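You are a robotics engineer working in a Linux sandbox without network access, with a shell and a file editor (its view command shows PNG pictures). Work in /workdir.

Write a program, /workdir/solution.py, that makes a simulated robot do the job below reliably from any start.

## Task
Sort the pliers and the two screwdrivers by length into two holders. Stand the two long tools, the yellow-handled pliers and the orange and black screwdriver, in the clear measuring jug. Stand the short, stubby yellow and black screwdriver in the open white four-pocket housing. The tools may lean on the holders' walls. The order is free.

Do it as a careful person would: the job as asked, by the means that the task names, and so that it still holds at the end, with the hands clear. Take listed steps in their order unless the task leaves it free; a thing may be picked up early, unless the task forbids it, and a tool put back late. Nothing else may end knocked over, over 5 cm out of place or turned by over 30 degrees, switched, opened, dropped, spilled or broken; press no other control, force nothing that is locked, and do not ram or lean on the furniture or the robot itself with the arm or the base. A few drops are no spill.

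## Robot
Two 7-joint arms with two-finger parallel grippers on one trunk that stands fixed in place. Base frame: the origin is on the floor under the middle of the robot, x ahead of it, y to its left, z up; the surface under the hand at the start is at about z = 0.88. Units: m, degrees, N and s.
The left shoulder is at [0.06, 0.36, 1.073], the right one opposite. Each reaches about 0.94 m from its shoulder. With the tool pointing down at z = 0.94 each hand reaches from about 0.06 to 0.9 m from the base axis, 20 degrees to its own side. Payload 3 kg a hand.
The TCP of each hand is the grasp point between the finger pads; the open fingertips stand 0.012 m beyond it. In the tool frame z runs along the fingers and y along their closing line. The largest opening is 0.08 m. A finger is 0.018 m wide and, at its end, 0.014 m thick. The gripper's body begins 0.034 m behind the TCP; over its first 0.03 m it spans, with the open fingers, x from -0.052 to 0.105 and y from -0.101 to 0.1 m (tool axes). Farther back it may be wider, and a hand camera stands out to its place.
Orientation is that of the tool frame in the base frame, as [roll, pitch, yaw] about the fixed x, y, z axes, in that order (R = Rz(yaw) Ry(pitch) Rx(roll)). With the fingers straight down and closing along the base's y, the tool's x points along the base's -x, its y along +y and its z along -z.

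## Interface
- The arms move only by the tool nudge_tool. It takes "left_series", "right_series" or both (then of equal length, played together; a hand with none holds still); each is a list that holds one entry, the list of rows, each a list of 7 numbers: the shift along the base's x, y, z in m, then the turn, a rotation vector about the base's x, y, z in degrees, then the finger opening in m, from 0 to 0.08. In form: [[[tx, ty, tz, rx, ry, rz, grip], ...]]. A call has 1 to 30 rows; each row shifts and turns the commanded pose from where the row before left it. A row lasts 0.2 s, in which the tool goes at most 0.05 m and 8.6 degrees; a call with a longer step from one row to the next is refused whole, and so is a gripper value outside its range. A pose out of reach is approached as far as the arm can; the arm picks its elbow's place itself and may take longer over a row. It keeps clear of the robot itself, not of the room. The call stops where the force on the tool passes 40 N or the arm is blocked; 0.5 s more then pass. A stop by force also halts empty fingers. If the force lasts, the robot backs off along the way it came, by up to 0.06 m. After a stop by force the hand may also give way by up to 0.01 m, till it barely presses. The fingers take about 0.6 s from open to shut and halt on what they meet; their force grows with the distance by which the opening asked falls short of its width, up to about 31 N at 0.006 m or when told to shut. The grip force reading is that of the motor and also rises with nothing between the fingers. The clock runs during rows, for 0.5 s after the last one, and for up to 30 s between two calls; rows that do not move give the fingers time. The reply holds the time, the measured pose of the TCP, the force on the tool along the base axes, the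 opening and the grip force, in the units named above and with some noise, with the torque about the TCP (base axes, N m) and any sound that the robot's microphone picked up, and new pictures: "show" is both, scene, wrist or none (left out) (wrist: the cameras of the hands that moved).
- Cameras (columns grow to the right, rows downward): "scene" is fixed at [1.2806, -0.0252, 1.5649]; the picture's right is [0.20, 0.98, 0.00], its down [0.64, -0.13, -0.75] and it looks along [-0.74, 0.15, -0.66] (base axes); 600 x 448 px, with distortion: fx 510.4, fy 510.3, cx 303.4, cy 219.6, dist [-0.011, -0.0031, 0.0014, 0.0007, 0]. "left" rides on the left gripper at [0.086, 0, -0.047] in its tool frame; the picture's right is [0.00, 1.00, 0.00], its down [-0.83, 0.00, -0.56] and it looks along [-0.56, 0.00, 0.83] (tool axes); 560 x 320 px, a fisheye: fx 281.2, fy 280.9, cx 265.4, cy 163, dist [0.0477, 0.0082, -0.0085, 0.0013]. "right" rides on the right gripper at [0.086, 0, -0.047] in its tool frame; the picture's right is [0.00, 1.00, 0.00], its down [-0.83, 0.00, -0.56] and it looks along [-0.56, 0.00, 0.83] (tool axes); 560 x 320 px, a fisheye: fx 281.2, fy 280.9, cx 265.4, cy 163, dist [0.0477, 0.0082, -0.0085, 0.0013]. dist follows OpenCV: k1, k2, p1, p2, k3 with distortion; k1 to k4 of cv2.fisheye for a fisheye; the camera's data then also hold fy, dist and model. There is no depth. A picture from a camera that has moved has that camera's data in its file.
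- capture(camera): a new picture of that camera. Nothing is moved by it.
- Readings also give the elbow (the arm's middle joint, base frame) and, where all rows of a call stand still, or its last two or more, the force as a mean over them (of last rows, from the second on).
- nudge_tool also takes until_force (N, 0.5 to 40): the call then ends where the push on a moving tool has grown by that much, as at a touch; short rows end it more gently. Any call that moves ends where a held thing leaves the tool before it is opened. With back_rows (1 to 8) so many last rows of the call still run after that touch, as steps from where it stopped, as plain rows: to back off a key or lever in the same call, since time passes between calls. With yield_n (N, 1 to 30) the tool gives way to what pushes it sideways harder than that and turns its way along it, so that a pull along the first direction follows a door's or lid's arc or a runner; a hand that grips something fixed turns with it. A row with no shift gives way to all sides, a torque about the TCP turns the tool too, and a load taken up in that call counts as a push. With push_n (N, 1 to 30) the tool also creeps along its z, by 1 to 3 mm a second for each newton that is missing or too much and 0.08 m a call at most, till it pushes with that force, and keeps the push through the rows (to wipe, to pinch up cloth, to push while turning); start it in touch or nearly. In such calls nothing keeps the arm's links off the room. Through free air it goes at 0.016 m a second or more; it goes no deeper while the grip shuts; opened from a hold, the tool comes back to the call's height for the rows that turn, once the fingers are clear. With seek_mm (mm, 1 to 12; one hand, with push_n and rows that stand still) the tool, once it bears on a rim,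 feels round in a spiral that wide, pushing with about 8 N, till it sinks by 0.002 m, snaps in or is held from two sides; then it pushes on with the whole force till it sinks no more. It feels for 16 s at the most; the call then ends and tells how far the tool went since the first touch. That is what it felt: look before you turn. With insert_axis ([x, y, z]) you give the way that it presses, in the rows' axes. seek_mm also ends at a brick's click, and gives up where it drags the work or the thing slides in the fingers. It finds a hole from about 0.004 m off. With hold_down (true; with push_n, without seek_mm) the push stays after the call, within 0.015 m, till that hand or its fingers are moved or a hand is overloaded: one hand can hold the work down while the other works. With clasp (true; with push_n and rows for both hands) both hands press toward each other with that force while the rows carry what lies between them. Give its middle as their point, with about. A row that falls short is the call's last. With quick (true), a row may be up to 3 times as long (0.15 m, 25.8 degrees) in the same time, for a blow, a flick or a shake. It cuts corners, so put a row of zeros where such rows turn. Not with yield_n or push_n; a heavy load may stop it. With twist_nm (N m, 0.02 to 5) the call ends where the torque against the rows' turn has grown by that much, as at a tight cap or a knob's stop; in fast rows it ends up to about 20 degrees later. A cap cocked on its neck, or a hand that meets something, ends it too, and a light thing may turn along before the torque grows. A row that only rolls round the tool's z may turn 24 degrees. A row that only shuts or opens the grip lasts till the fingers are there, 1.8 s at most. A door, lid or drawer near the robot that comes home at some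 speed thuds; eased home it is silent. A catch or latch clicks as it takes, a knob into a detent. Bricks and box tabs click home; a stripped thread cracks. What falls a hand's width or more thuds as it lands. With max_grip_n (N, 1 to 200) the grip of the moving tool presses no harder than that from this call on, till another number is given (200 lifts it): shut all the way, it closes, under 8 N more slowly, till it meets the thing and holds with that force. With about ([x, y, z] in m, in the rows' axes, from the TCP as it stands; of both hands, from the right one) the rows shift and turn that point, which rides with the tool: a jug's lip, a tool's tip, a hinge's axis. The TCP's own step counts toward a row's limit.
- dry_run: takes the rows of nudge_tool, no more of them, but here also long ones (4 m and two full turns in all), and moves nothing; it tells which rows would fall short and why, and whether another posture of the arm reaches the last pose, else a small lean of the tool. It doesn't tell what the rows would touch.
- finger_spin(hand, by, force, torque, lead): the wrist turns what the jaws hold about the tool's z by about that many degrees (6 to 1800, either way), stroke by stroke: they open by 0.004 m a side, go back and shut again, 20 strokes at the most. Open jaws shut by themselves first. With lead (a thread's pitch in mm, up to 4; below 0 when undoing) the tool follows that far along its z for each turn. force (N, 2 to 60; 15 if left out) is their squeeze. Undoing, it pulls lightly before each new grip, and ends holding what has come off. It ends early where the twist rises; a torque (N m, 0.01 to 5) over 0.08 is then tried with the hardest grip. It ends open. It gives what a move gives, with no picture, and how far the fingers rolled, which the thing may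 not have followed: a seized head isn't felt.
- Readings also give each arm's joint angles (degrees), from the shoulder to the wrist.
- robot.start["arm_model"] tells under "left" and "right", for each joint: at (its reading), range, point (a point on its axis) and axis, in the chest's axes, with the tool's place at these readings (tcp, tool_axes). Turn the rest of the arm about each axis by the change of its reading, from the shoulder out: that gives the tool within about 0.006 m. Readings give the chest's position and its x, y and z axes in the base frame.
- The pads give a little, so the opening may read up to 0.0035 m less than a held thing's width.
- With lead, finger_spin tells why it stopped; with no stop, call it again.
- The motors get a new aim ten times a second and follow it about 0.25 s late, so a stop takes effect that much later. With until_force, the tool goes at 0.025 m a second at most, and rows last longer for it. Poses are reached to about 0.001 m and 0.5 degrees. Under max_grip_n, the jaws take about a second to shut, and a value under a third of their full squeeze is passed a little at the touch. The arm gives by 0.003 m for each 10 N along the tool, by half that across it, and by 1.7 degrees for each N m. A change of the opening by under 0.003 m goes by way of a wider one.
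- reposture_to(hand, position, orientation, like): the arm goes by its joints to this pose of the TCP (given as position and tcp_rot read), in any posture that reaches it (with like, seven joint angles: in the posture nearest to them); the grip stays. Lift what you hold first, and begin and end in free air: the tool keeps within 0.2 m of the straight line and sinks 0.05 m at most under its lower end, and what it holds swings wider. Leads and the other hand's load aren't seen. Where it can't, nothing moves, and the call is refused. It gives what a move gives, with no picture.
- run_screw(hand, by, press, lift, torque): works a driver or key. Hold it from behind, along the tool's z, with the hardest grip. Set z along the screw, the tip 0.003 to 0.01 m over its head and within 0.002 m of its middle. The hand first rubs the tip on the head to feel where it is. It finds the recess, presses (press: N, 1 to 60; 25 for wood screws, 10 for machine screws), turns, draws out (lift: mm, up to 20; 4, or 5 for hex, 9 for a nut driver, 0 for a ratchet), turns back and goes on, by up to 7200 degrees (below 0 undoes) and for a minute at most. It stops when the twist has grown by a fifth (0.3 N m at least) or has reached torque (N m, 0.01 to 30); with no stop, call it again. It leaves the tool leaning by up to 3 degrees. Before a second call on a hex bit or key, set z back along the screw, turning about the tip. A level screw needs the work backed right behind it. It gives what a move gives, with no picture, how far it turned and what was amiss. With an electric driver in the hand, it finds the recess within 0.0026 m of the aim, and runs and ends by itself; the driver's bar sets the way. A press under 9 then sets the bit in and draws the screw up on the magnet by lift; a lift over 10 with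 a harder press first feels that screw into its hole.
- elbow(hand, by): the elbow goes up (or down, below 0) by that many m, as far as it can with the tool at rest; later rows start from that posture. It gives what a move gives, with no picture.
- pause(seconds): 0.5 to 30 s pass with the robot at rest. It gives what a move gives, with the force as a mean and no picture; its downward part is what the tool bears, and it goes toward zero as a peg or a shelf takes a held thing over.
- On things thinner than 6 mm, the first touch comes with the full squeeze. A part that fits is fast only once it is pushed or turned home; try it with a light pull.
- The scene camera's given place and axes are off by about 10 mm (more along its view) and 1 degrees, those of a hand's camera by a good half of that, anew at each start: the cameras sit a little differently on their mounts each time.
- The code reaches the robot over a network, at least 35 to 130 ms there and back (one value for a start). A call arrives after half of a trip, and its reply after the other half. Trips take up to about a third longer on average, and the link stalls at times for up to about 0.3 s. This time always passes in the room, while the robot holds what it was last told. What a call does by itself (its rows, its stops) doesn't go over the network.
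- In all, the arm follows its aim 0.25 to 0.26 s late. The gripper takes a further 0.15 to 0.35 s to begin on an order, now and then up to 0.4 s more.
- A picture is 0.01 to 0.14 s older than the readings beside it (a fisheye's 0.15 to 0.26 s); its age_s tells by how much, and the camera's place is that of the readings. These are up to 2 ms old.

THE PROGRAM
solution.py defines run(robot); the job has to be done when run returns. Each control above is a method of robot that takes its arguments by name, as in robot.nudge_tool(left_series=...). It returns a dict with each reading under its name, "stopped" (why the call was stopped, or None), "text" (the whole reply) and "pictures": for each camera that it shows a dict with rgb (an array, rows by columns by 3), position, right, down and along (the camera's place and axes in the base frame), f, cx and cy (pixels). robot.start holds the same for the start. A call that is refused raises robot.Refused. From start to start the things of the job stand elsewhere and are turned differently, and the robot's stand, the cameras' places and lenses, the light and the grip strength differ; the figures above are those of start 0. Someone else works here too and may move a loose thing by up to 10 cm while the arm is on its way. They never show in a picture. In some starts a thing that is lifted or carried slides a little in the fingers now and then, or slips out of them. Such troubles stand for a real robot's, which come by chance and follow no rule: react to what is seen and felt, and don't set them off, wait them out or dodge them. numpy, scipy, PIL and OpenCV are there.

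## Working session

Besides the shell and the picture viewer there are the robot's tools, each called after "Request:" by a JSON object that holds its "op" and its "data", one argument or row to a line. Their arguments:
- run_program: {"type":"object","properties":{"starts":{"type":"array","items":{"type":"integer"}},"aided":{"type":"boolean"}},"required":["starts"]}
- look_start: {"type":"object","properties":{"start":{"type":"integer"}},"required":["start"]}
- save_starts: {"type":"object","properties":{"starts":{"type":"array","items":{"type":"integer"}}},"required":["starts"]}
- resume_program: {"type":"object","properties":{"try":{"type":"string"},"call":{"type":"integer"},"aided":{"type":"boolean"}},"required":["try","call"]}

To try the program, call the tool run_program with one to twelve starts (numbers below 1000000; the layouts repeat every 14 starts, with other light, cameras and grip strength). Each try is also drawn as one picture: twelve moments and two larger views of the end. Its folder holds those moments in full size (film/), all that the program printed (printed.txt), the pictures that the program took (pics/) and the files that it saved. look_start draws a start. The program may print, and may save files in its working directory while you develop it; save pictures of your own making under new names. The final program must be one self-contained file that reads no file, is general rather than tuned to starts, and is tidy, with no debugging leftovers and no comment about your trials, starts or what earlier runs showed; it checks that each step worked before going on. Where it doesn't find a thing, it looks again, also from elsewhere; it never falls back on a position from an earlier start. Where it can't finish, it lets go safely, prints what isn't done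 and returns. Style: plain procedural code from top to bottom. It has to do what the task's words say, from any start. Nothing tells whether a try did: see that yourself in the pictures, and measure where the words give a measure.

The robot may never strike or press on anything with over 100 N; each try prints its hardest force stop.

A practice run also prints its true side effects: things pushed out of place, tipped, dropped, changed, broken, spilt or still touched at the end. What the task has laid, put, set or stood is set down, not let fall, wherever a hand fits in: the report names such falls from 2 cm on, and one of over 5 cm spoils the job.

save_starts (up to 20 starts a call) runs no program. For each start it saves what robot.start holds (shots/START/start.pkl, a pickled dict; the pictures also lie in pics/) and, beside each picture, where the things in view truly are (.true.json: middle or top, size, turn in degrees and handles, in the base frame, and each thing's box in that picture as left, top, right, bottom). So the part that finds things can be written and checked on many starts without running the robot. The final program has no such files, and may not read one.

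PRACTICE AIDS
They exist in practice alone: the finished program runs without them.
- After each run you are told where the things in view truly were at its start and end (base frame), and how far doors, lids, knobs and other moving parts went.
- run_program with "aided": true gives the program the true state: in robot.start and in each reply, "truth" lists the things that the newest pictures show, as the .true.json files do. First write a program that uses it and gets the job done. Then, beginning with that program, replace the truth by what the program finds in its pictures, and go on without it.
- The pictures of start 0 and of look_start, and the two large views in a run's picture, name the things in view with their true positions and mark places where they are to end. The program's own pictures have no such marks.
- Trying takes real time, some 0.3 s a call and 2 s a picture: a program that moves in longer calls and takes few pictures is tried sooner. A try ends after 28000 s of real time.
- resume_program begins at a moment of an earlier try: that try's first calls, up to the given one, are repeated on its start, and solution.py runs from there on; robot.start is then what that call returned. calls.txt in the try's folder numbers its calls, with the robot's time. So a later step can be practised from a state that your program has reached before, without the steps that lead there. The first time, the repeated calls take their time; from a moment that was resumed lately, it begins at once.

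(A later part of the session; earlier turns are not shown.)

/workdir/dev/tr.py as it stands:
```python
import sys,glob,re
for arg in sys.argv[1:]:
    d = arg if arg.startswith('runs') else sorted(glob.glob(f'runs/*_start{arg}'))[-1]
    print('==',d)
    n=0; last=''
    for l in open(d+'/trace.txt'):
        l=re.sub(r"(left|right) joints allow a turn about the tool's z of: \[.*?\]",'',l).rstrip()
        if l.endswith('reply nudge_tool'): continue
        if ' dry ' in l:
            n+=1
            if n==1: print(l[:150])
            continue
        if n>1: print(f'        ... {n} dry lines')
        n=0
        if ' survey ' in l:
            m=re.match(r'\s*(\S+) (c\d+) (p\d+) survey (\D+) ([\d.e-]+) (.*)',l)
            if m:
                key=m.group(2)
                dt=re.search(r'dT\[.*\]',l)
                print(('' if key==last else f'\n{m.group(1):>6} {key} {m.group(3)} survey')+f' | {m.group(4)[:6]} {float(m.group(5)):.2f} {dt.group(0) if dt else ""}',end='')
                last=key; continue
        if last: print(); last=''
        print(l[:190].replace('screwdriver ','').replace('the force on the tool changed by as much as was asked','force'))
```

Request:
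{"op": "run_program", "data": {
  "starts": [55,56,57,58,59,60,61,62],
  "aided": true
}}

```text
start 55: the program ran to its end; ended at 421 s after 266 calls; force stops 0; side effects: none; picture: runs/027_start55/film.png
truly, at the start (base frame, m): pliers middle [0.648, -0.145, 0.888], turned 79.0 degrees; jug top [0.889, 0.148, 0.884], turned -14.0 degrees; cross screwdriver middle [0.646, 0.358, 0.895], turned -101.0 degrees; stubby screwdriver middle [0.604, 0.182, 0.896], turned 48.0 degrees; housing top [0.75, -0.07, 0.884], turned 90.0 degrees; module housing middle [0.75, -0.07, 0.905], turned 90.0 degrees; knurled terminal nut middle [0.804, 0.3, 0.946], turned -87.0 degrees; knurled terminal nut middle [0.796, 0.44, 0.946], turned -87.0 degrees; battery module middle [0.8, 0.37, 0.913], turned -87.0 degrees; knurled terminal nut middle [0.865, -0.19, 0.946], turned -94.0 degrees; knurled terminal nut middle [0.855, -0.33, 0.946], turned -94.0 degrees; battery module middle [0.86, -0.26, 0.913], turned -94.0 degrees
truly, at the end (base frame, m): pliers middle [0.907, 0.154, 0.966], turned -163.0 degrees; jug top [0.889, 0.147, 0.884], turned -14.0 degrees; cross screwdriver middle [0.855, 0.158, 0.981], turned 1.0 degrees; stubby screwdriver middle [0.73, 0.012, 0.924], turned -32.0 degrees; housing top [0.75, -0.069, 0.884], turned 90.0 degrees
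truly, parts that move: test button slides from 0 (shut) to 3 (open) mm: -0 at the start, -0 to -0 on the way, -0 at the end; emergency stop button slides from 0 (shut) to 8 (open) mm: 0 at the start, 0 to 0 on the way, 0 at the end; reset button slides from 0 (shut) to 3 (open) mm: -0 at the start, -0 to -0 on the way, -0 at the end; probe switch turns from 0 (shut) to 90 (open) degrees: 0 at the start, 0 to 0 on the way, 0 at the end; test range dial turns from 0 (shut) to 90 (open) degrees: 0 at the start, 0 to 0 on the way, 0 at the end; tester power switch turns from 0 (shut) to 90 (open) degrees: 90 at the start, 90 to 90 on the way, 90 at the end; right clamp arm turns from 0 (shut) to 85 (open) degrees: 0 at the start, 0 to 0 on the way, 0 at the end; air shut-off valve turns from 0 (shut) to 90 (open) degrees: 90 at the start, 90 to 90 on the way, 90 at the end
Slipped out of the left hand: the long screwdriver.
Done: stand the stubby screwdriver in the housing.
Done: stand the pliers in the jug.
Done: stand the long screwdriver in the jug.

start 56: the program ran to its end; ended at 432 s after 265 calls; force stops 0; side effects: none; picture: runs/027_start56/film.png
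truly, at the start (base frame, m): pliers middle [0.649, -0.206, 0.888], turned -163.0 degrees; jug top [0.705, 0.215, 0.884], turned -63.0 degrees; cross screwdriver middle [0.639, 0.454, 0.895], turned 136.0 degrees; stubby screwdriver middle [0.529, 0.132, 0.896], turned -35.0 degrees; housing top [0.789, 0.041, 0.884], turned 178.0 degrees; knurled terminal nut middle [0.865, -0.14, 0.946], turned -94.0 degrees; knurled terminal nut middle [0.855, -0.28, 0.946], turned -94.0 degrees; measuring jug middle [0.712, 0.202, 0.952], turned -63.0 degrees; battery module middle [0.86, -0.21, 0.913], turned -94.0 degrees; module housing middle [0.789, 0.041, 0.905], turned 178.0 degrees; sponge middle [0.8, -0.425, 0.896]; knurled terminal nut middle [0.804, 0.35, 0.946], turned -87.0 degrees; battery module middle [0.8, 0.42, 0.913], turned -87.0 degrees; hex key middle [0.93, -0.41, 0.882], turned 110.0 degrees
truly, at the end (base frame, m): pliers middle [0.707, 0.236, 0.965], turned -95.0 degrees; jug top [0.706, 0.215, 0.884], turned -63.0 degrees; cross screwdriver middle [0.708, 0.21, 0.974], turned 158.0 degrees; stubby screwdriver middle [0.7, 0.022, 0.931], turned 70.0 degrees; housing top [0.787, 0.04, 0.884], turned 178.0 degrees
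truly, parts that move: emergency stop button slides from 0 (shut) to 8 (open) mm: 0 at the start, 0 to 0 on the way, 0 at the end; reset button slides from 0 (shut) to 3 (open) mm: -0 at the start, -0 to -0 on the way, -0 at the end; test button slides from 0 (shut) to 3 (open) mm: -0 at the start, -0 to -0 on the way, -0 at the end; probe switch turns from 0 (shut) to 90 (open) degrees: 0 at the start, 0 to 0 on the way, 0 at the end; test range dial turns from 0 (shut) to 90 (open) degrees: 0 at the start, 0 to 0 on the way, 0 at the end; tester power switch turns from 0 (shut) to 90 (open) degrees: 90 at the start, 90 to 90 on the way, 90 at the end; right clamp arm turns from 0 (shut) to 85 (open) degrees: 0 at the start, 0 to 0 on the way, 0 at the end; charge start button slides from 0 (shut) to 3 (open) mm: -0 at the start, -0 to -0 on the way, -0 at the end
Not seen where expected: the long screwdriver.
Done: stand the stubby screwdriver in the housing.
Done: stand the pliers in the jug.
Done: stand the long screwdriver in the jug.

start 57: the program ran to its end; ended at 431 s after 261 calls; force stops 0; side effects: none; picture: runs/027_start57/film.png
truly, at the start (base frame, m): pliers middle [0.565, -0.123, 0.888], turned -110.0 degrees; jug top [0.77, 0.1, 0.884], turned 90.0 degrees; cross screwdriver middle [0.575, 0.291, 0.895], turned -3.0 degrees; stubby screwdriver middle [0.556, 0.12, 0.896], turned -29.0 degrees; housing top [0.742, -0.088, 0.884], turned 127.0 degrees; knurled terminal nut middle [0.804, 0.25, 0.946], turned -87.0 degrees; module housing middle [0.742, -0.088, 0.905], turned 127.0 degrees; knurled terminal nut middle [0.796, 0.39, 0.946], turned -87.0 degrees; measuring jug middle [0.77, 0.115, 0.952], turned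 90.0 degrees; battery module middle [0.8, 0.32, 0.913], turned -87.0 degrees; knurled terminal nut middle [0.865, -0.24, 0.946], turned -94.0 degrees; battery module middle [0.86, -0.31, 0.913], turned -94.0 degrees; knurled terminal nut middle [0.855, -0.379, 0.946], turned -94.0 degrees
truly, at the end (base frame, m): pliers middle [0.795, 0.106, 0.968], turned -173.0 degrees; jug top [0.77, 0.1, 0.884], turned 90.0 degrees; cross screwdriver middle [0.769, 0.108, 0.974], turned -140.0 degrees; stubby screwdriver middle [0.672, -0.031, 0.931], turned 16.0 degrees; housing top [0.741, -0.087, 0.884], turned 127.0 degrees
truly, parts that move: emergency stop button slides from 0 (shut) to 8 (open) mm: 0 at the start, 0 to 0 on the way, 0 at the end; test button slides from 0 (shut) to 3 (open) mm: -0 at the start, -0 to -0 on the way, -0 at the end; reset button slides from 0 (shut) to 3 (open) mm: -0 at the start, -0 to -0 on the way, -0 at the end; probe switch turns from 0 (shut) to 90 (open) degrees: 0 at the start, 0 to 0 on the way, 0 at the end; test range dial turns from 0 (shut) to 90 (open) degrees: 0 at the start, 0 to 0 on the way, 0 at the end; tester power switch turns from 0 (shut) to 90 (open) degrees: 90 at the start, 90 to 90 on the way, 90 at the end; air pressure knob turns from 0 (shut) to 270 (open) degrees: 225 at the start, 225 to 225 on the way, 225 at the end; air shut-off valve turns from 0 (shut) to 90 (open) degrees: 90 at the start, 90 to 90 on the way, 90 at the end
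Not seen where expected: the stubby screwdriver.
Done: stand the stubby screwdriver in the housing.
Done: stand the pliers in the jug.
Done: stand the long screwdriver in the jug.

start 58: the program ran to its end; ended at 562 s after 335 calls; force stops 1, the hardest at 40 N; side effects: none; picture: runs/027_start58/film.png
truly, at the start (base frame, m): pliers middle [0.688, -0.216, 0.888], turned -114.0 degrees; jug top [0.82, 0.1, 0.884], turned 90.0 degrees; cross screwdriver middle [0.61, 0.308, 0.895], turned 104.0 degrees; stubby screwdriver middle [0.663, 0.149, 0.896], turned -17.0 degrees; housing top [0.915, -0.06, 0.884], turned -167.0 degrees; measuring jug middle [0.82, 0.115, 0.952], turned 90.0 degrees; knurled terminal nut middle [0.854, 0.25, 0.946], turned -87.0 degrees; knurled terminal nut middle [0.915, -0.24, 0.946], turned -94.0 degrees; battery module middle [0.85, 0.32, 0.913], turned -87.0 degrees; knurled terminal nut middle [0.846, 0.39, 0.946], turned -87.0 degrees
truly, at the end (base frame, m): pliers middle [0.802, 0.11, 0.965], turned 19.0 degrees; jug top [0.819, 0.1, 0.884], turned 90.0 degrees; cross screwdriver middle [0.787, 0.091, 0.984], turned 62.0 degrees; stubby screwdriver middle [0.835, -0.098, 0.932], turned 102.0 degrees; housing top [0.914, -0.061, 0.884], turned -166.0 degrees
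truly, parts that move: test button slides from 0 (shut) to 3 (open) mm: -0 at the start, -0 to -0 on the way, -0 at the end; reset button slides from 0 (shut) to 3 (open) mm: -0 at the start, -0 to -0 on the way, -0 at the end; emergency stop button slides from 0 (shut) to 8 (open) mm: 0 at the start, 0 to 0 on the way, 0 at the end; probe switch turns from 0 (shut) to 90 (open) degrees: 0 at the start, 0 to 0 on the way, 0 at the end; test range dial turns from 0 (shut) to 90 (open) degrees: 0 at the start, 0 to 0 on the way, 0 at the end; tester power switch turns from 0 (shut) to 90 (open) degrees: 90 at the start, 90 to 90 on the way, 90 at the end; right clamp arm turns from 0 (shut) to 85 (open) degrees: 0 at the start, 0 to 0 on the way, 0 at the end; sprung test pins slides from 0 (shut) to 8 (open) mm: -0 at the start, -0 to -0 on the way, -0 at the end
Slipped out of the left hand: the stubby screwdriver.
Not seen where expected: the stubby screwdriver.
Slipped out of the left hand: the stubby screwdriver.
Done: stand the stubby screwdriver in the housing.
Done: stand the pliers in the jug.
Done: stand the long screwdriver in the jug.

start 59: the program ran to its end; ended at 380 s after 232 calls; force stops 0; side effects: none; picture: runs/027_start59/film.png
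truly, at the start (base frame, m): pliers middle [0.666, -0.25, 0.888], turned 145.0 degrees; jug top [0.936, 0.188, 0.884], turned 154.0 degrees; cross screwdriver middle [0.674, 0.38, 0.895], turned -10.0 degrees; stubby screwdriver middle [0.644, 0.157, 0.896], turned 19.0 degrees; housing top [0.829, 0.032, 0.884], turned 177.0 degrees; knurled terminal nut middle [0.854, 0.35, 0.946], turned -87.0 degrees; battery module middle [0.85, 0.42, 0.913], turned -87.0 degrees; knurled terminal nut middle [0.846, 0.49, 0.946], turned -87.0 degrees; module housing middle [0.829, 0.032, 0.905], turned 177.0 degrees; measuring jug middle [0.923, 0.195, 0.952], turned 154.0 degrees; knurled terminal nut middle [0.915, -0.14, 0.946], turned -94.0 degrees
truly, at the end (base frame, m): pliers middle [0.927, 0.201, 0.964], turned -33.0 degrees; jug top [0.934, 0.187, 0.884], turned 153.0 degrees; cross screwdriver middle [0.907, 0.196, 0.981], turned -2.0 degrees; stubby screwdriver middle [0.74, 0.016, 0.931], turned 89.0 degrees; housing top [0.829, 0.032, 0.884], turned 177.0 degrees
truly, parts that move: emergency stop button slides from 0 (shut) to 8 (open) mm: 0 at the start, 0 to 0 on the way, 0 at the end; reset button slides from 0 (shut) to 3 (open) mm: -0 at the start, -0 to -0 on the way, -0 at the end; test button slides from 0 (shut) to 3 (open) mm: -0 at the start, -0 to -0 on the way, -0 at the end; probe switch turns from 0 (shut) to 90 (open) degrees: 0 at the start, 0 to 0 on the way, 0 at the end; test range dial turns from 0 (shut) to 90 (open) degrees: 0 at the start, 0 to 0 on the way, 0 at the end; right clamp arm turns from 0 (shut) to 85 (open) degrees: 0 at the start, 0 to 0 on the way, 0 at the end; air shut-off valve turns from 0 (shut) to 90 (open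) degrees: 90 at the start, 90 to 90 on the way, 90 at the end; tester power switch turns from 0 (shut) to 90 (open) degrees: 90 at the start, 90 to 90 on the way, 90 at the end
Done: stand the stubby screwdriver in the housing.
Done: stand the pliers in the jug.
Done: stand the long screwdriver in the jug.

start 60: the program ran to its end; ended at 302 s after 195 calls; force stops 0; side effects: none; picture: runs/027_start60/film.png
truly, at the start (base frame, m): pliers middle [0.618, -0.169, 0.888], turned 90.0 degrees; jug top [0.765, 0.124, 0.884], turned 42.0 degrees; cross screwdriver middle [0.577, 0.367, 0.895], turned -24.0 degrees; stubby screwdriver middle [0.566, 0.041, 0.896], turned 176.0 degrees; housing top [0.735, -0.104, 0.884], turned -72.0 degrees; module housing middle [0.735, -0.104, 0.905], turned -72.0 degrees; knurled terminal nut middle [0.855, -0.279, 0.946], turned -94.0 degrees; measuring jug middle [0.776, 0.134, 0.952], turned 42.0 degrees; knurled terminal nut middle [0.865, -0.14, 0.946], turned -94.0 degrees; knurled terminal nut middle [0.804, 0.35, 0.946], turned -87.0 degrees; battery module middle [0.86, -0.21, 0.913], turned -94.0 degrees; battery module middle [0.8, 0.42, 0.913], turned -87.0 degrees; sponge middle [0.8, -0.425, 0.896]; knurled terminal nut middle [0.796, 0.49, 0.946], turned -87.0 degrees
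truly, at the end (base frame, m): pliers middle [0.746, 0.127, 0.962], turned 50.0 degrees; jug top [0.763, 0.122, 0.884], turned 43.0 degrees; cross screwdriver middle [0.747, 0.104, 0.982], turned 91.0 degrees; stubby screwdriver middle [0.72, -0.025, 0.926], turned -147.0 degrees; housing top [0.735, -0.103, 0.884], turned -72.0 degrees
truly, parts that move: emergency stop button slides from 0 (shut) to 8 (open) mm: 0 at the start, 0 to 0 on the way, 0 at the end; reset button slides from 0 (shut) to 3 (open) mm: -0 at the start, -0 to -0 on the way, -0 at the end; test button slides from 0 (shut) to 3 (open) mm: -0 at the start, -0 to -0 on the way, -0 at the end; probe switch turns from 0 (shut) to 90 (open) degrees: 0 at the start, 0 to 0 on the way, 0 at the end; test range dial turns from 0 (shut) to 90 (open) degrees: 0 at the start, 0 to 0 on the way, 0 at the end; tester power switch turns from 0 (shut) to 90 (open) degrees: 90 at the start, 90 to 90 on the way, 90 at the end; right clamp arm turns from 0 (shut) to 85 (open) degrees: 0 at the start, 0 to 0 on the way, 0 at the end; charge start button slides from 0 (shut) to 3 (open) mm: -0 at the start, -0 to -0 on the way, -0 at the end
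Done: stand the stubby screwdriver in the housing.
Done: stand the pliers in the jug.
Done: stand the long screwdriver in the jug.

start 61: the program ran to its end; ended at 355 s after 218 calls; force stops 0; side effects: none; picture: runs/027_start61/film.png
truly, at the start (base frame, m): pliers middle [0.508, -0.065, 0.888], turned -130.0 degrees; jug top [0.678, 0.129, 0.884], turned -4.0 degrees; cross screwdriver middle [0.545, 0.419, 0.895], turned -8.0 degrees; stubby screwdriver middle [0.468, 0.146, 0.896], turned -12.0 degrees; housing top [0.755, -0.005, 0.884], turned -176.0 degrees; knurled terminal nut middle [0.815, -0.19, 0.946], turned -94.0 degrees; battery module middle [0.81, -0.26, 0.913], turned -94.0 degrees; knurled terminal nut middle [0.805, -0.33, 0.946], turned -94.0 degrees; module housing middle [0.755, -0.005, 0.905], turned -176.0 degrees; knurled terminal nut middle [0.754, 0.3, 0.946], turned -87.0 degrees; measuring jug middle [0.693, 0.128, 0.952], turned -4.0 degrees; knurled terminal nut middle [0.746, 0.44, 0.946], turned -87.0 degrees; battery module middle [0.75, 0.37, 0.913], turned -87.0 degrees; sponge middle [0.75, -0.475, 0.896]; hex key middle [0.88, -0.46, 0.882], turned 110.0 degrees
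truly, at the end (base frame, m): pliers middle [0.684, 0.113, 0.965], turned 115.0 degrees; jug top [0.677, 0.128, 0.884], turned -3.0 degrees; cross screwdriver middle [0.669, 0.098, 0.984], turned 125.0 degrees; stubby screwdriver middle [0.672, -0.036, 0.931], turned -8.0 degrees; housing top [0.754, -0.006, 0.884], turned -175.0 degrees
truly, parts that move: emergency stop button slides from 0 (shut) to 8 (open) mm: 0 at the start, 0 to 0 on the way, 0 at the end; test button slides from 0 (shut) to 3 (open) mm: -0 at the start, -0 to -0 on the way, -0 at the end; reset button slides from 0 (shut) to 3 (open) mm: -0 at the start, -0 to -0 on the way, -0 at the end; probe switch turns from 0 (shut) to 90 (open) degrees: 0 at the start, 0 to 0 on the way, 0 at the end; test range dial turns from 0 (shut) to 90 (open) degrees: 0 at the start, 0 to 0 on the way, 0 at the end; tester power switch turns from 0 (shut) to 90 (open) degrees: 90 at the start, 90 to 90 on the way, 90 at the end; charge start button slides from 0 (shut) to 3 (open) mm: -0 at the start, -0 to -0 on the way, -0 at the end; test probe slides from 0 (shut) to 35 (open) mm: -0 at the start, -0 to -0 on the way, -0 at the end
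Shifted in the fingers: the pliers.
Done: stand the stubby screwdriver in the housing.
Done: stand the pliers in the jug.
Done: stand the long screwdriver in the jug.

start 62: the program ran to its end; ended at 404 s after 241 calls; force stops 0; side effects: none; picture: runs/027_start62/film.png
truly, at the start (base frame, m): pliers middle [0.578, -0.327, 0.888], turned 132.0 degrees; jug top [0.79, 0.108, 0.884], turned -42.0 degrees; cross screwdriver middle [0.58, 0.28, 0.895], turned 53.0 degrees; stubby screwdriver middle [0.512, -0.059, 0.896], turned 63.0 degrees; housing top [0.731, -0.113, 0.884], turned 170.0 degrees; knurled terminal nut middle [0.865, -0.24, 0.946], turned -94.0 degrees; knurled terminal nut middle [0.855, -0.379, 0.946], turned -94.0 degrees; module housing middle [0.731, -0.113, 0.905], turned 170.0 degrees; measuring jug middle [0.801, 0.098, 0.952], turned -42.0 degrees; battery module middle [0.86, -0.31, 0.913], turned -94.0 degrees; knurled terminal nut middle [0.804, 0.25, 0.946], turned -87.0 degrees; battery module middle [0.8, 0.32, 0.913], turned -87.0 degrees; sponge middle [0.8, -0.525, 0.896]; knurled terminal nut middle [0.796, 0.39, 0.946], turned -87.0 degrees; hex key middle [0.93, -0.51, 0.882], turned 110.0 degrees
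truly, at the end (base frame, m): pliers middle [0.767, 0.117, 0.965], turned -29.0 degrees; jug top [0.79, 0.107, 0.884], turned -42.0 degrees; cross screwdriver middle [0.799, 0.137, 0.984], turned -104.0 degrees; stubby screwdriver middle [0.64, -0.117, 0.931], turned 81.0 degrees; housing top [0.73, -0.113, 0.884], turned 170.0 degrees
truly, parts that move: emergency stop button slides from 0 (shut) to 8 (open) mm: 0 at the start, 0 to 0 on the way, 0 at the end; test button slides from 0 (shut) to 3 (open) mm: -0 at the start, -0 to -0 on the way, -0 at the end; reset button slides from 0 (shut) to 3 (open) mm: -0 at the start, -0 to -0 on the way, -0 at the end; probe switch turns from 0 (shut) to 90 (open) degrees: 0 at the start, 0 to 0 on the way, 0 at the end; test range dial turns from 0 (shut) to 90 (open) degrees: 0 at the start, 0 to 0 on the way, 0 at the end; tester power switch turns from 0 (shut) to 90 (open) degrees: 90 at the start, 90 to 90 on the way, 90 at the end; air shut-off valve turns from 0 (shut) to 90 (open) degrees: 90 at the start, 90 to 90 on the way, 90 at the end; charge start button slides from 0 (shut) to 3 (open) mm: -0 at the start, -0 to -0 on the way, -0 at the end
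Not seen where expected: the pliers.
Done: stand the stubby screwdriver in the housing.
Done: stand the pliers in the jug.
Done: stand the long screwdriver in the jug.
```

```bash
cd /workdir; python3 dev/tr.py 58 | cut -c1-200 | grep -v " ways \| holder " | head -42
```

```text
== runs/027_start58

  55.5 c35 p13 survey | housin 0.48  | jug 0.36  | stubby 1.36 dT[ 0  2 -4] | pliers 1.06 dT[ 7 -3  0] | long s 1.29 dT[ 1  0 -4]
  55.5 c39 p13 way stubby (left (0.033 180 0 0) [0.6361 0.0220 0.8975 yaw -26.6 inc 7.0])
  72.2 c42 p14 confirm stubby 1.757 [0.6166 0.1644 0.8975 yaw -16.5 inc 7.0] 0.002619 2.025  dT[-1  2 -4]
  76.8 c44 p15 confirm stubby 0.9207 [0.6246 0.1617 0.8975 yaw -13.9 inc 7.0] 0.008437 2.608  dT[ 7  1 -4]
  78.8 c45 p15 shut stubby 0.0343 32.8
  80.0 c48 p15 reply nudge_tool stopped in row 7 (left hand): the held thing left the tool; the commanded pose is now the measured o
  82.1 c48 p15 PRINT Slipped out of the left hand: the stubby screwdriver.

 138.3 c82 p28 survey | housin 0.48  | jug 0.36  | stubby 1.35 dT[-1  6 -2] | pliers 1.06 dT[ 7 -3  0] | long s 1.29 dT[ 1  0 -4]
 138.3 c86 p28 way stubby (left (0.024 180 0 0) [0.6285 0.0201 0.8975 yaw -39.0 inc 7.0])
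 154.7 c89 p29 confirm stubby 1.556 [0.6449 0.1227 0.8975 yaw 6.3 inc 7.0] 0.002881 2.456  dT[ 0  5 -2]
 160.3 c92 p30 confirm stubby 0.985 [0.6577 0.1244 0.8975 yaw 9.7 inc 7.0] 0.01287 3.416  dT[12  9 -2]
 160.3 c92 p30 PRINT Not seen where expected: the stubby screwdriver.

 215.5 c126 p43 survey | housin 0.49  | jug 0.37  | stubby 1.35 dT[ 0  5 -2] | pliers 1.06 dT[ 7 -3  0] | long s 1.29 dT[ 2  0 -4]
 215.5 c130 p43 way stubby (left (0.014 180 0 0) [0.6611 -0.0003 0.8975 yaw -55.8 inc 7.0])
 230.5 c133 p44 confirm stubby 1.479 [0.6444 0.1230 0.8975 yaw 6.3 inc 7.0] 0.001911 2.069  dT[-1  5 -2]
 236.1 c136 p45 confirm stubby 1 [0.6560 0.1248 0.8975 yaw 8.6 inc 7.0] 0.01176 2.224  dT[11  9 -2]
 238.1 c137 p45 shut stubby 0.0308 33.3
 239.4 c140 p45 reply nudge_tool stopped in row 20 (left hand): the held thing left the tool; the commanded pose is now the measured
 244.6 c140 p45 PRINT Slipped out of the left hand: the stubby screwdriver.

 299.1 c174 p58 survey | housin 0.45  | jug 0.36  | stubby 1.34 dT[ 1  0 -4] | pliers 1.05 dT[ 7 -3  0] | long s 1.30 dT[ 2  0 -4]
 299.1 c176 p58 way stubby (left (0.018 0 0 36) None)
 316.0 c180 p59 confirm stubby 1.788 [0.5794 0.0429 0.8975 yaw 79.8 inc 7.0] 0.001375 0.7215  dT[ 0  0 -4]
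 321.6 c183 p60 confirm stubby 2.059 [0.5835 0.0408 0.8975 yaw 82.7 inc 7.0] 0.004574 2.946  dT[ 1 -1 -4]
 323.6 c184 p60 shut stubby 0.035 32.7
 326.8 c186 p60 stance stubby left [0.8357 -0.1016 0.9781 yaw 58.4 inc 82.0] (165 -4.967e-11 -47.1) 19
 336.6 c193 p63 held stubby 1.31 [0.8441 -0.0902 1.0415 yaw 168.1 inc 87.4] [0.8425 -0.0898 1.0394 yaw -68.5 inc 89.8] 0.9969 0.002201 2.647  dT[ 4 -2  2] dE[ 5 -2  0] Tinc 82
 342.2 c196 p63 lowered stubby [-0.0001 -0.0005  0.0077] False
 342.2 c200 p66 reply nudge_tool stopped in row 7 (left hand): force; the commanded p
 344.6 c200 p66 touch stubby [-0.0003  0.0006  0.0005]
 348.2 c201 p66 leant stubby [0.0001 0.0002 0.0003] (0.78 0.78 1.77)
 351.9 c204 p66 reply nudge_tool stops so far: 1, the hardest at 40 N stopped in row 5 (right hand): the force on the tool passed its limit at 40 N (the readings are from
 353.4 c207 p69 standing stubby 1.005 [0.8376 -0.1076 0.9740 yaw 74.8 inc 71.4] True  dT[ 7  5 -3] Tinc 76
 353.4 c209 p69 reply nudge_tool stops so far: 1, the hardest at 40 N
 359.7 c210 p69 reply nudge_tool stops so far: 1, the hardest at 40 N
 360.9 c212 p69 reply nudge_tool stops so far: 1, the hardest at 40 N
 365.0 c216 p69 way pliers (right (0.075 0 0 0) [0.6895 -0.0781 0.8880 yaw -73.6 inc -0.0])
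 365.0 c218 p69 reply nudge_tool stops so far: 1, the hardest at 40 N
```

```bash
cd /workdir && ls && wc -l src/* && cat build.sh && cat src/00_head.py src/10_camera.py
```

```text
build.sh
dev
pics
runs
shots
solution.py
src
start0
   62 src/00_head.py
  175 src/10_camera.py
  311 src/20_find.py
  156 src/30_motion.py
  395 src/40_plan.py
  319 src/50_job.py
 1418 total
#!/bin/bash
# dev: with logger; otherwise the clean program (trace lines stripped)
cd /workdir
if [ "$1" = dev ]; then cat src/*.py dev/shim.py > solution.py; else cat src/*.py | grep -v '^ *trace(' > solution.py; fi
python3 -c "import ast;ast.parse(open('solution.py').read())" && wc -l solution.py
"""Stand the pliers and the long screwdriver in the jug, and the stubby screwdriver in the housing."""
from collections import Counter
from functools import cache
from itertools import product

import cv2
import numpy as np
from scipy import ndimage
from scipy.optimize import least_squares
from scipy.spatial import KDTree
from scipy.spatial.distance import cdist
from scipy.spatial.transform import Rotation

X, Y, Z = np.eye(3)
TABLE = 0.88
FLOOR = TABLE + 0.004  # inside both holders
RIMS = {"housing": TABLE + 0.05, "jug": TABLE + 0.145}
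CARRY = TABLE + 0.035  # tools are carried above this, and higher where things stand
HIGH = TABLE + 0.16  # above both holders
OVERHEAD = TABLE + 0.24  # above all that stands on the bench
CORNER_LEAN = 8.0  # degrees by which a tool is leant into a corner of the housing
RELEASE = 0.012  # by how much the fingers open to let go in a holder
BENCH = (0.34, 1.08, -0.62, 0.66)  # searched area: x from, x to, y from, y to
SIDES = {"left": 1, "right": -1}
DOWNWARD = np.diag([1.0, -1.0, -1.0])
RANDOM = np.random.default_rng(0)

# Where the left hand takes its pictures of the bench, mirrored for the right: x, y, z, turn from rest, pitch.
VIEWPOINTS = [(0.56, 0.1, 1.2, 0, 0), (0.68, 0.02, 1.18, 50, 5), (0.76, 0.2, 1.18, 0, -5),
              (0.68, 0.22, 1.18, -85, 15), (0.64, 0.38, 1.2, 80, 25), (0.45, 0.42, 1.22, 0, 0)]

# A tool's frame has its origin at the butt, x toward the tip and z up as it lies; grips, the hinge and the painted
# and dark bands are distances from the butt. On the bench its butt is at the height lying and its axis slopes down
# to the tip. typical is its usual match with a picture; the outline lists (distance, offset to both sides, radius).
TOOLS = {
    "stubby screwdriver": dict(
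        holder="housing", paint="yellow", length=0.095, width=0.036, lying=0.0175, slope=7, hinge=0, typical=0.55,
        end_grips=[0.018], middle_grips=[0.024, 0.014, 0.033, 0.046],
        painted=[(0, 0.01), (0.042, 0.054)], dark=[(0.01, 0.042), (0.08, 0.095)],
        outline=[(0, 0, 0.006), (0.003, 0, 0.012), (0.01, 0, 0.0175), (0.03, 0, 0.017), (0.042, 0, 0.0135),
                 (0.053, 0, 0.0135), (0.055, 0, 0.003), (0.095, 0, 0.003)]),
    "pliers": dict(
        holder="jug", paint="yellow", length=0.173, width=0.055, lying=0.008, slope=0, hinge=0.138, typical=0.9,
        end_grips=[0.022, 0.017], middle_grips=[0.075, 0.09, 0.058, 0.04, 0.02],
        painted=[(0, 0.102)], dark=[],
        outline=[(0, 0.0205, 0.0055), (0.045, 0.0205, 0.0065), (0.06, 0.019, 0.0068), (0.08, 0.0165, 0.007),
                 (0.101, 0.0148, 0.0075), (0.104, 0.013, 0.004), (0.12, 0.006, 0.006), (0.158, 0.006, 0.006),
                 (0.173, 0.003, 0.004)]),
    "long screwdriver": dict(
        holder="jug", paint="orange", length=0.204, width=0.034, lying=0.0165, slope=3.3, hinge=0, typical=0.7,
        end_grips=[0.028], middle_grips=[0.05, 0.04, 0.064, 0.09, 0.018],
        painted=[(0, 0.016), (0.078, 0.104)], dark=[(0.016, 0.078), (0.189, 0.204)],
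        outline=[(0, 0, 0.006), (0.004, 0, 0.012), (0.014, 0, 0.0165), (0.058, 0, 0.016), (0.078, 0, 0.0125),
                 (0.102, 0, 0.0125), (0.105, 0, 0.003), (0.204, 0, 0.003)]),
}

STATE = {}  # the latest readings
ORDERED = {"left": 0.08, "right": 0.08}  # the opening that each hand was last told
HELD = {}  # for a hand that holds a tool: its name and its pose in the hand
WORLD = {"felt": np.zeros((0, 4))}  # each tool's pose, each holder's (x, y, yaw), the bench, things seen or felt on it
FAILED = Counter()  # how often a tool, hand and grip have come to nothing
MOUNT = {name: np.zeros(6) for name in ("scene", "left", "right")}  # shift and turn of each camera from its given place


# ---------------------------------------------------------------- geometry and pictures

def turn(axis, degrees):
    return Rotation.from_rotvec(np.radians(degrees) * np.asarray(axis, float)).as_matrix()


def unit(vectors):
    return vectors / (np.linalg.norm(vectors, axis=-1, keepdims=True) + 1e-12)


def compass(degrees):
    return np.stack([np.cos(np.radians(degrees)), np.sin(np.radians(degrees)), np.zeros_like(degrees)], axis=-1)


def bearing(vectors):
    return np.degrees(np.arctan2(vectors[..., 1], vectors[..., 0]))


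def wrap(degrees):
    return (degrees + 180) % 360 - 180


def ramp(values, zero, one):
    return np.clip((values - zero) / (one - zero), 0, 1)


def around(point, reach):
    return point[0] - reach, point[0] + reach, point[1] - reach, point[1] + reach


def compose(pose, local):
    """A pose (place, axes) given within another one, in the outer frame."""
    return pose[0] + pose[1] @ local[0], pose[1] @ local[1]


def inverse(pose):
    return -pose[1].T @ pose[0], pose[1].T


def shifted(pose, shift):
    return pose[0] + shift, pose[1]


def pick(poses, which):
    """One or some of a batch of poses."""
    return poses[0][which], poses[1][which]


def cheapest(costs, count):
    """Indices of the lowest finite costs, in order."""
    return np.argsort(costs)[:min(count, np.isfinite(costs).sum())]


def apart(pose, other):
    """Distance and angle between two poses."""
    return np.linalg.norm(pose[0] - other[0]), np.degrees(Rotation.from_matrix(pose[1] @ other[1].T).magnitude())


def hand_parts(opening):
    """The hand in its tool frame as rounded boxes (middle, half sizes, radius); the first two are the pads."""
    pads = [(0, side * (opening / 2 + 0.007), -0.002, 0.009, 0.007, 0.014, 0) for side in (1, -1)]
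    knuckles = [(0, side * (opening / 2 + 0.016), -0.029, 0.0105, 0.012, 0.012, 0) for side in (1, -1)]
    body = [(0, 0, -0.05, 0.018, 0.097, 0.012, 0.004), (0, 0, -0.076, 0.021, 0.091, 0.016, 0.01),
            (-0.041, 0, -0.07, 0.011, 0.016, 0.023, 0), (0, 0, -0.18, 0, 0, 0.07, 0.048)]
    camera = [(0.0925, 0, -0.07, 0, 0.008, 0, 0.021), (0.055, 0, -0.09, 0.03, 0.015, 0.01, 0)]
    return np.array(pads + knuckles + body + camera)


def camera_pose(view):
    """Place and axes (rows: right, down, along) of a picture's camera, with its mount corrected."""
    axes = np.array([view["right"], view["down"], view["along"]])
    mount = MOUNT[view["camera"]]
    return view["position"] + mount[:3] @ axes, Rotation.from_rotvec(mount[3:]).as_matrix() @ axes


def project(view, points):
    """Columns and rows of points in a picture; points beside or behind the camera fall far outside."""
    place, axes = camera_pose(view)
    x, y, z = np.moveaxis(((points - place) @ axes.T).astype(np.float32), -1, 0)
    k = view["dist"].astype(np.float32)
    if view["model"] == "fisheye":
        radius = np.hypot(x, y) + 1e-9
        angle = np.minimum(np.arctan2(radius, z), 1.4)
        a2 = angle * angle
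        scale = angle * (1 + a2 * (k[0] + a2 * (k[1] + a2 * (k[2] + a2 * k[3])))) / radius
        u, v = x * scale, y * scale
    else:
        depth = np.maximum(z, 0.6 * np.hypot(x, y) + 1e-9)
        x, y = x / depth, y / depth
        r2 = x * x + y * y
        scale = 1 + r2 * (k[0] + r2 * (k[1] + r2 * k[4]))
        u = x * scale + 2 * k[2] * x * y + k[3] * (r2 + 2 * x * x)
        v = y * scale + k[2] * (r2 + 2 * y * y) + 2 * k[3] * x * y
    return u * np.float32(view["f"]) + np.float32(view["cx"]), v * np.float32(view["fy"]) + np.float32(view["cy"])


def sample(image, pixels):
    return cv2.remap(image, *pixels, cv2.INTER_LINEAR)


def level_grid(area, height, step):
    """Points of a level plane; rows run along x and columns along y."""
    x, y = np.meshgrid(np.arange(area[0], area[1], step), np.arange(area[2], area[3], step), indexing="ij")
    return np.dstack([x, y, np.full_like(x, height)])


def make_view(picture, camera, hands):
    """Prepare a picture: take out the colour cast, map its colours and mask the hands, each (pose, opening)."""
    view = dict(picture, camera=camera)
    view["position"], view["dist"] = np.array(picture["position"]), np.array(picture["dist"])
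    rgb = picture["rgb"].astype(np.float32) + 4
    cast = np.median((rgb / rgb.mean(axis=2, keepdims=True)).reshape(-1, 3), axis=0).astype(np.float32)
    rgb /= cast
    view["light"] = np.log(rgb.mean(axis=2))
    red, green, blue = np.moveaxis(rgb, 2, 0)
    view["yellow"] = ramp(1 - blue / green, 0.15, 0.42) * ramp(red / green, 0.9, 1.02) * ramp(red / green, 1.5, 1.35)
    view["orange"] = ramp(1 - green / red, 0.12, 0.33) * ramp(blue / green, 0.98, 0.86)
    view["dark"] = ramp(np.median(view["light"]) - view["light"], 0.05, 0.7) * ramp(blue / red, 0.5, 0.75)
    view["clear"] = np.zeros(rgb.shape[:2], np.float32)
    view["clear"][2:-2, 2:-2] = 1
    signs = np.array(list(product((-1, 1), repeat=3)))
    for (place, axes), opening in hands:
        for part in hand_parts(opening):
            corners = place + (part[:3] + signs * (part[3:6] + part[6] + 0.002)) @ axes.T
            if (unit(corners - view["position"]) @ view["along"]).min() > 0.3:
                cv2.fillConvexPoly(view["clear"], cv2.convexHull(np.column_stack(project(view, corners)).astype(np.int32)), 0)
    return view


def calibrate(views):
    """Correct the cameras' mounts so that the sight lines to features seen in several pictures meet."""
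    step = 0.0013
    grid = level_grid((BENCH[0], BENCH[1] + 0.15, *BENCH[2:]), TABLE + 0.03, step)
    sift, features = cv2.SIFT_create(contrastThreshold=0.02), []
    for view in views:
        pixels = project(view, grid)
        image = np.clip((sample(view["light"], pixels) - np.median(view["light"])) * 90 + 140, 0, 255).astype(np.uint8)
        mask = cv2.erode((sample(view["clear"], pixels) > 0.9).astype(np.uint8), np.ones((9, 9)))
        found = {point.pt: cv2.KeyPoint(*point.pt, point.size, 0, point.response, point.octave)
                 for point in sift.detect(image, mask) if point.size < 12}
        found, looks = sift.compute(image, list(found.values()))
        if len(found) > 10:
            spots = grid[0, 0] + step * np.array([(point.pt[1], point.pt[0], 0) for point in found])
            place, axes = camera_pose(view)
            features.append((view, spots, unit((spots - place) @ axes.T), unit(looks)))
    pairs = []
    for index, (view_a, spots_a, rays_a, looks_a) in enumerate(features):
        for view_b, spots_b, rays_b, looks_b in features[:index]:
            if np.linalg.norm(view_a["position"] - view_b["position"]) < 0.05:
                continue
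            likeness = looks_a @ looks_b.T - (np.linalg.norm(spots_a[:, None] - spots_b, axis=2) > 0.07)
            partner = likeness.argmax(axis=1)
            second, first = np.sort(likeness, axis=1)[:, -2:].T
            good = (likeness.argmax(axis=0)[partner] == np.arange(len(partner))) & (first > 0.88)
            good &= 1 - first < 0.6 * (1 - second)
            if good.sum() > 3:
                pairs.append((view_a, rays_a[good], view_b, rays_b[partner[good]]))

    def misses(mounts):
        MOUNT.update(zip(MOUNT, mounts.reshape(-1, 6)))
        result = [mounts / np.tile([0.01, 0.01, 0.01, 0.02, 0.02, 0.02], 3) * 0.2]
        for view_a, rays_a, view_b, rays_b in pairs:
            (place_a, axes_a), (place_b, axes_b) = camera_pose(view_a), camera_pose(view_b)
            a, b, base = rays_a @ axes_a, rays_b @ axes_b, place_b - place_a
            normal_a, normal_b = np.cross(base, a), np.cross(base, b)
            spread = np.sqrt((normal_a ** 2 + normal_b ** 2).sum(axis=1))
            result.append(view_a["f"] * (normal_a * b).sum(axis=1) / spread)
        return np.concatenate(result)

    mounts = np.concatenate(list(MOUNT.values()))
    for tolerance in (4.0, 1.2, 0.4):
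        mounts = least_squares(misses, mounts, loss="cauchy", f_scale=tolerance, x_scale=0.01, max_nfev=12).x
    return int((np.abs(misses(mounts)[18:]) < 0.6).sum())
```

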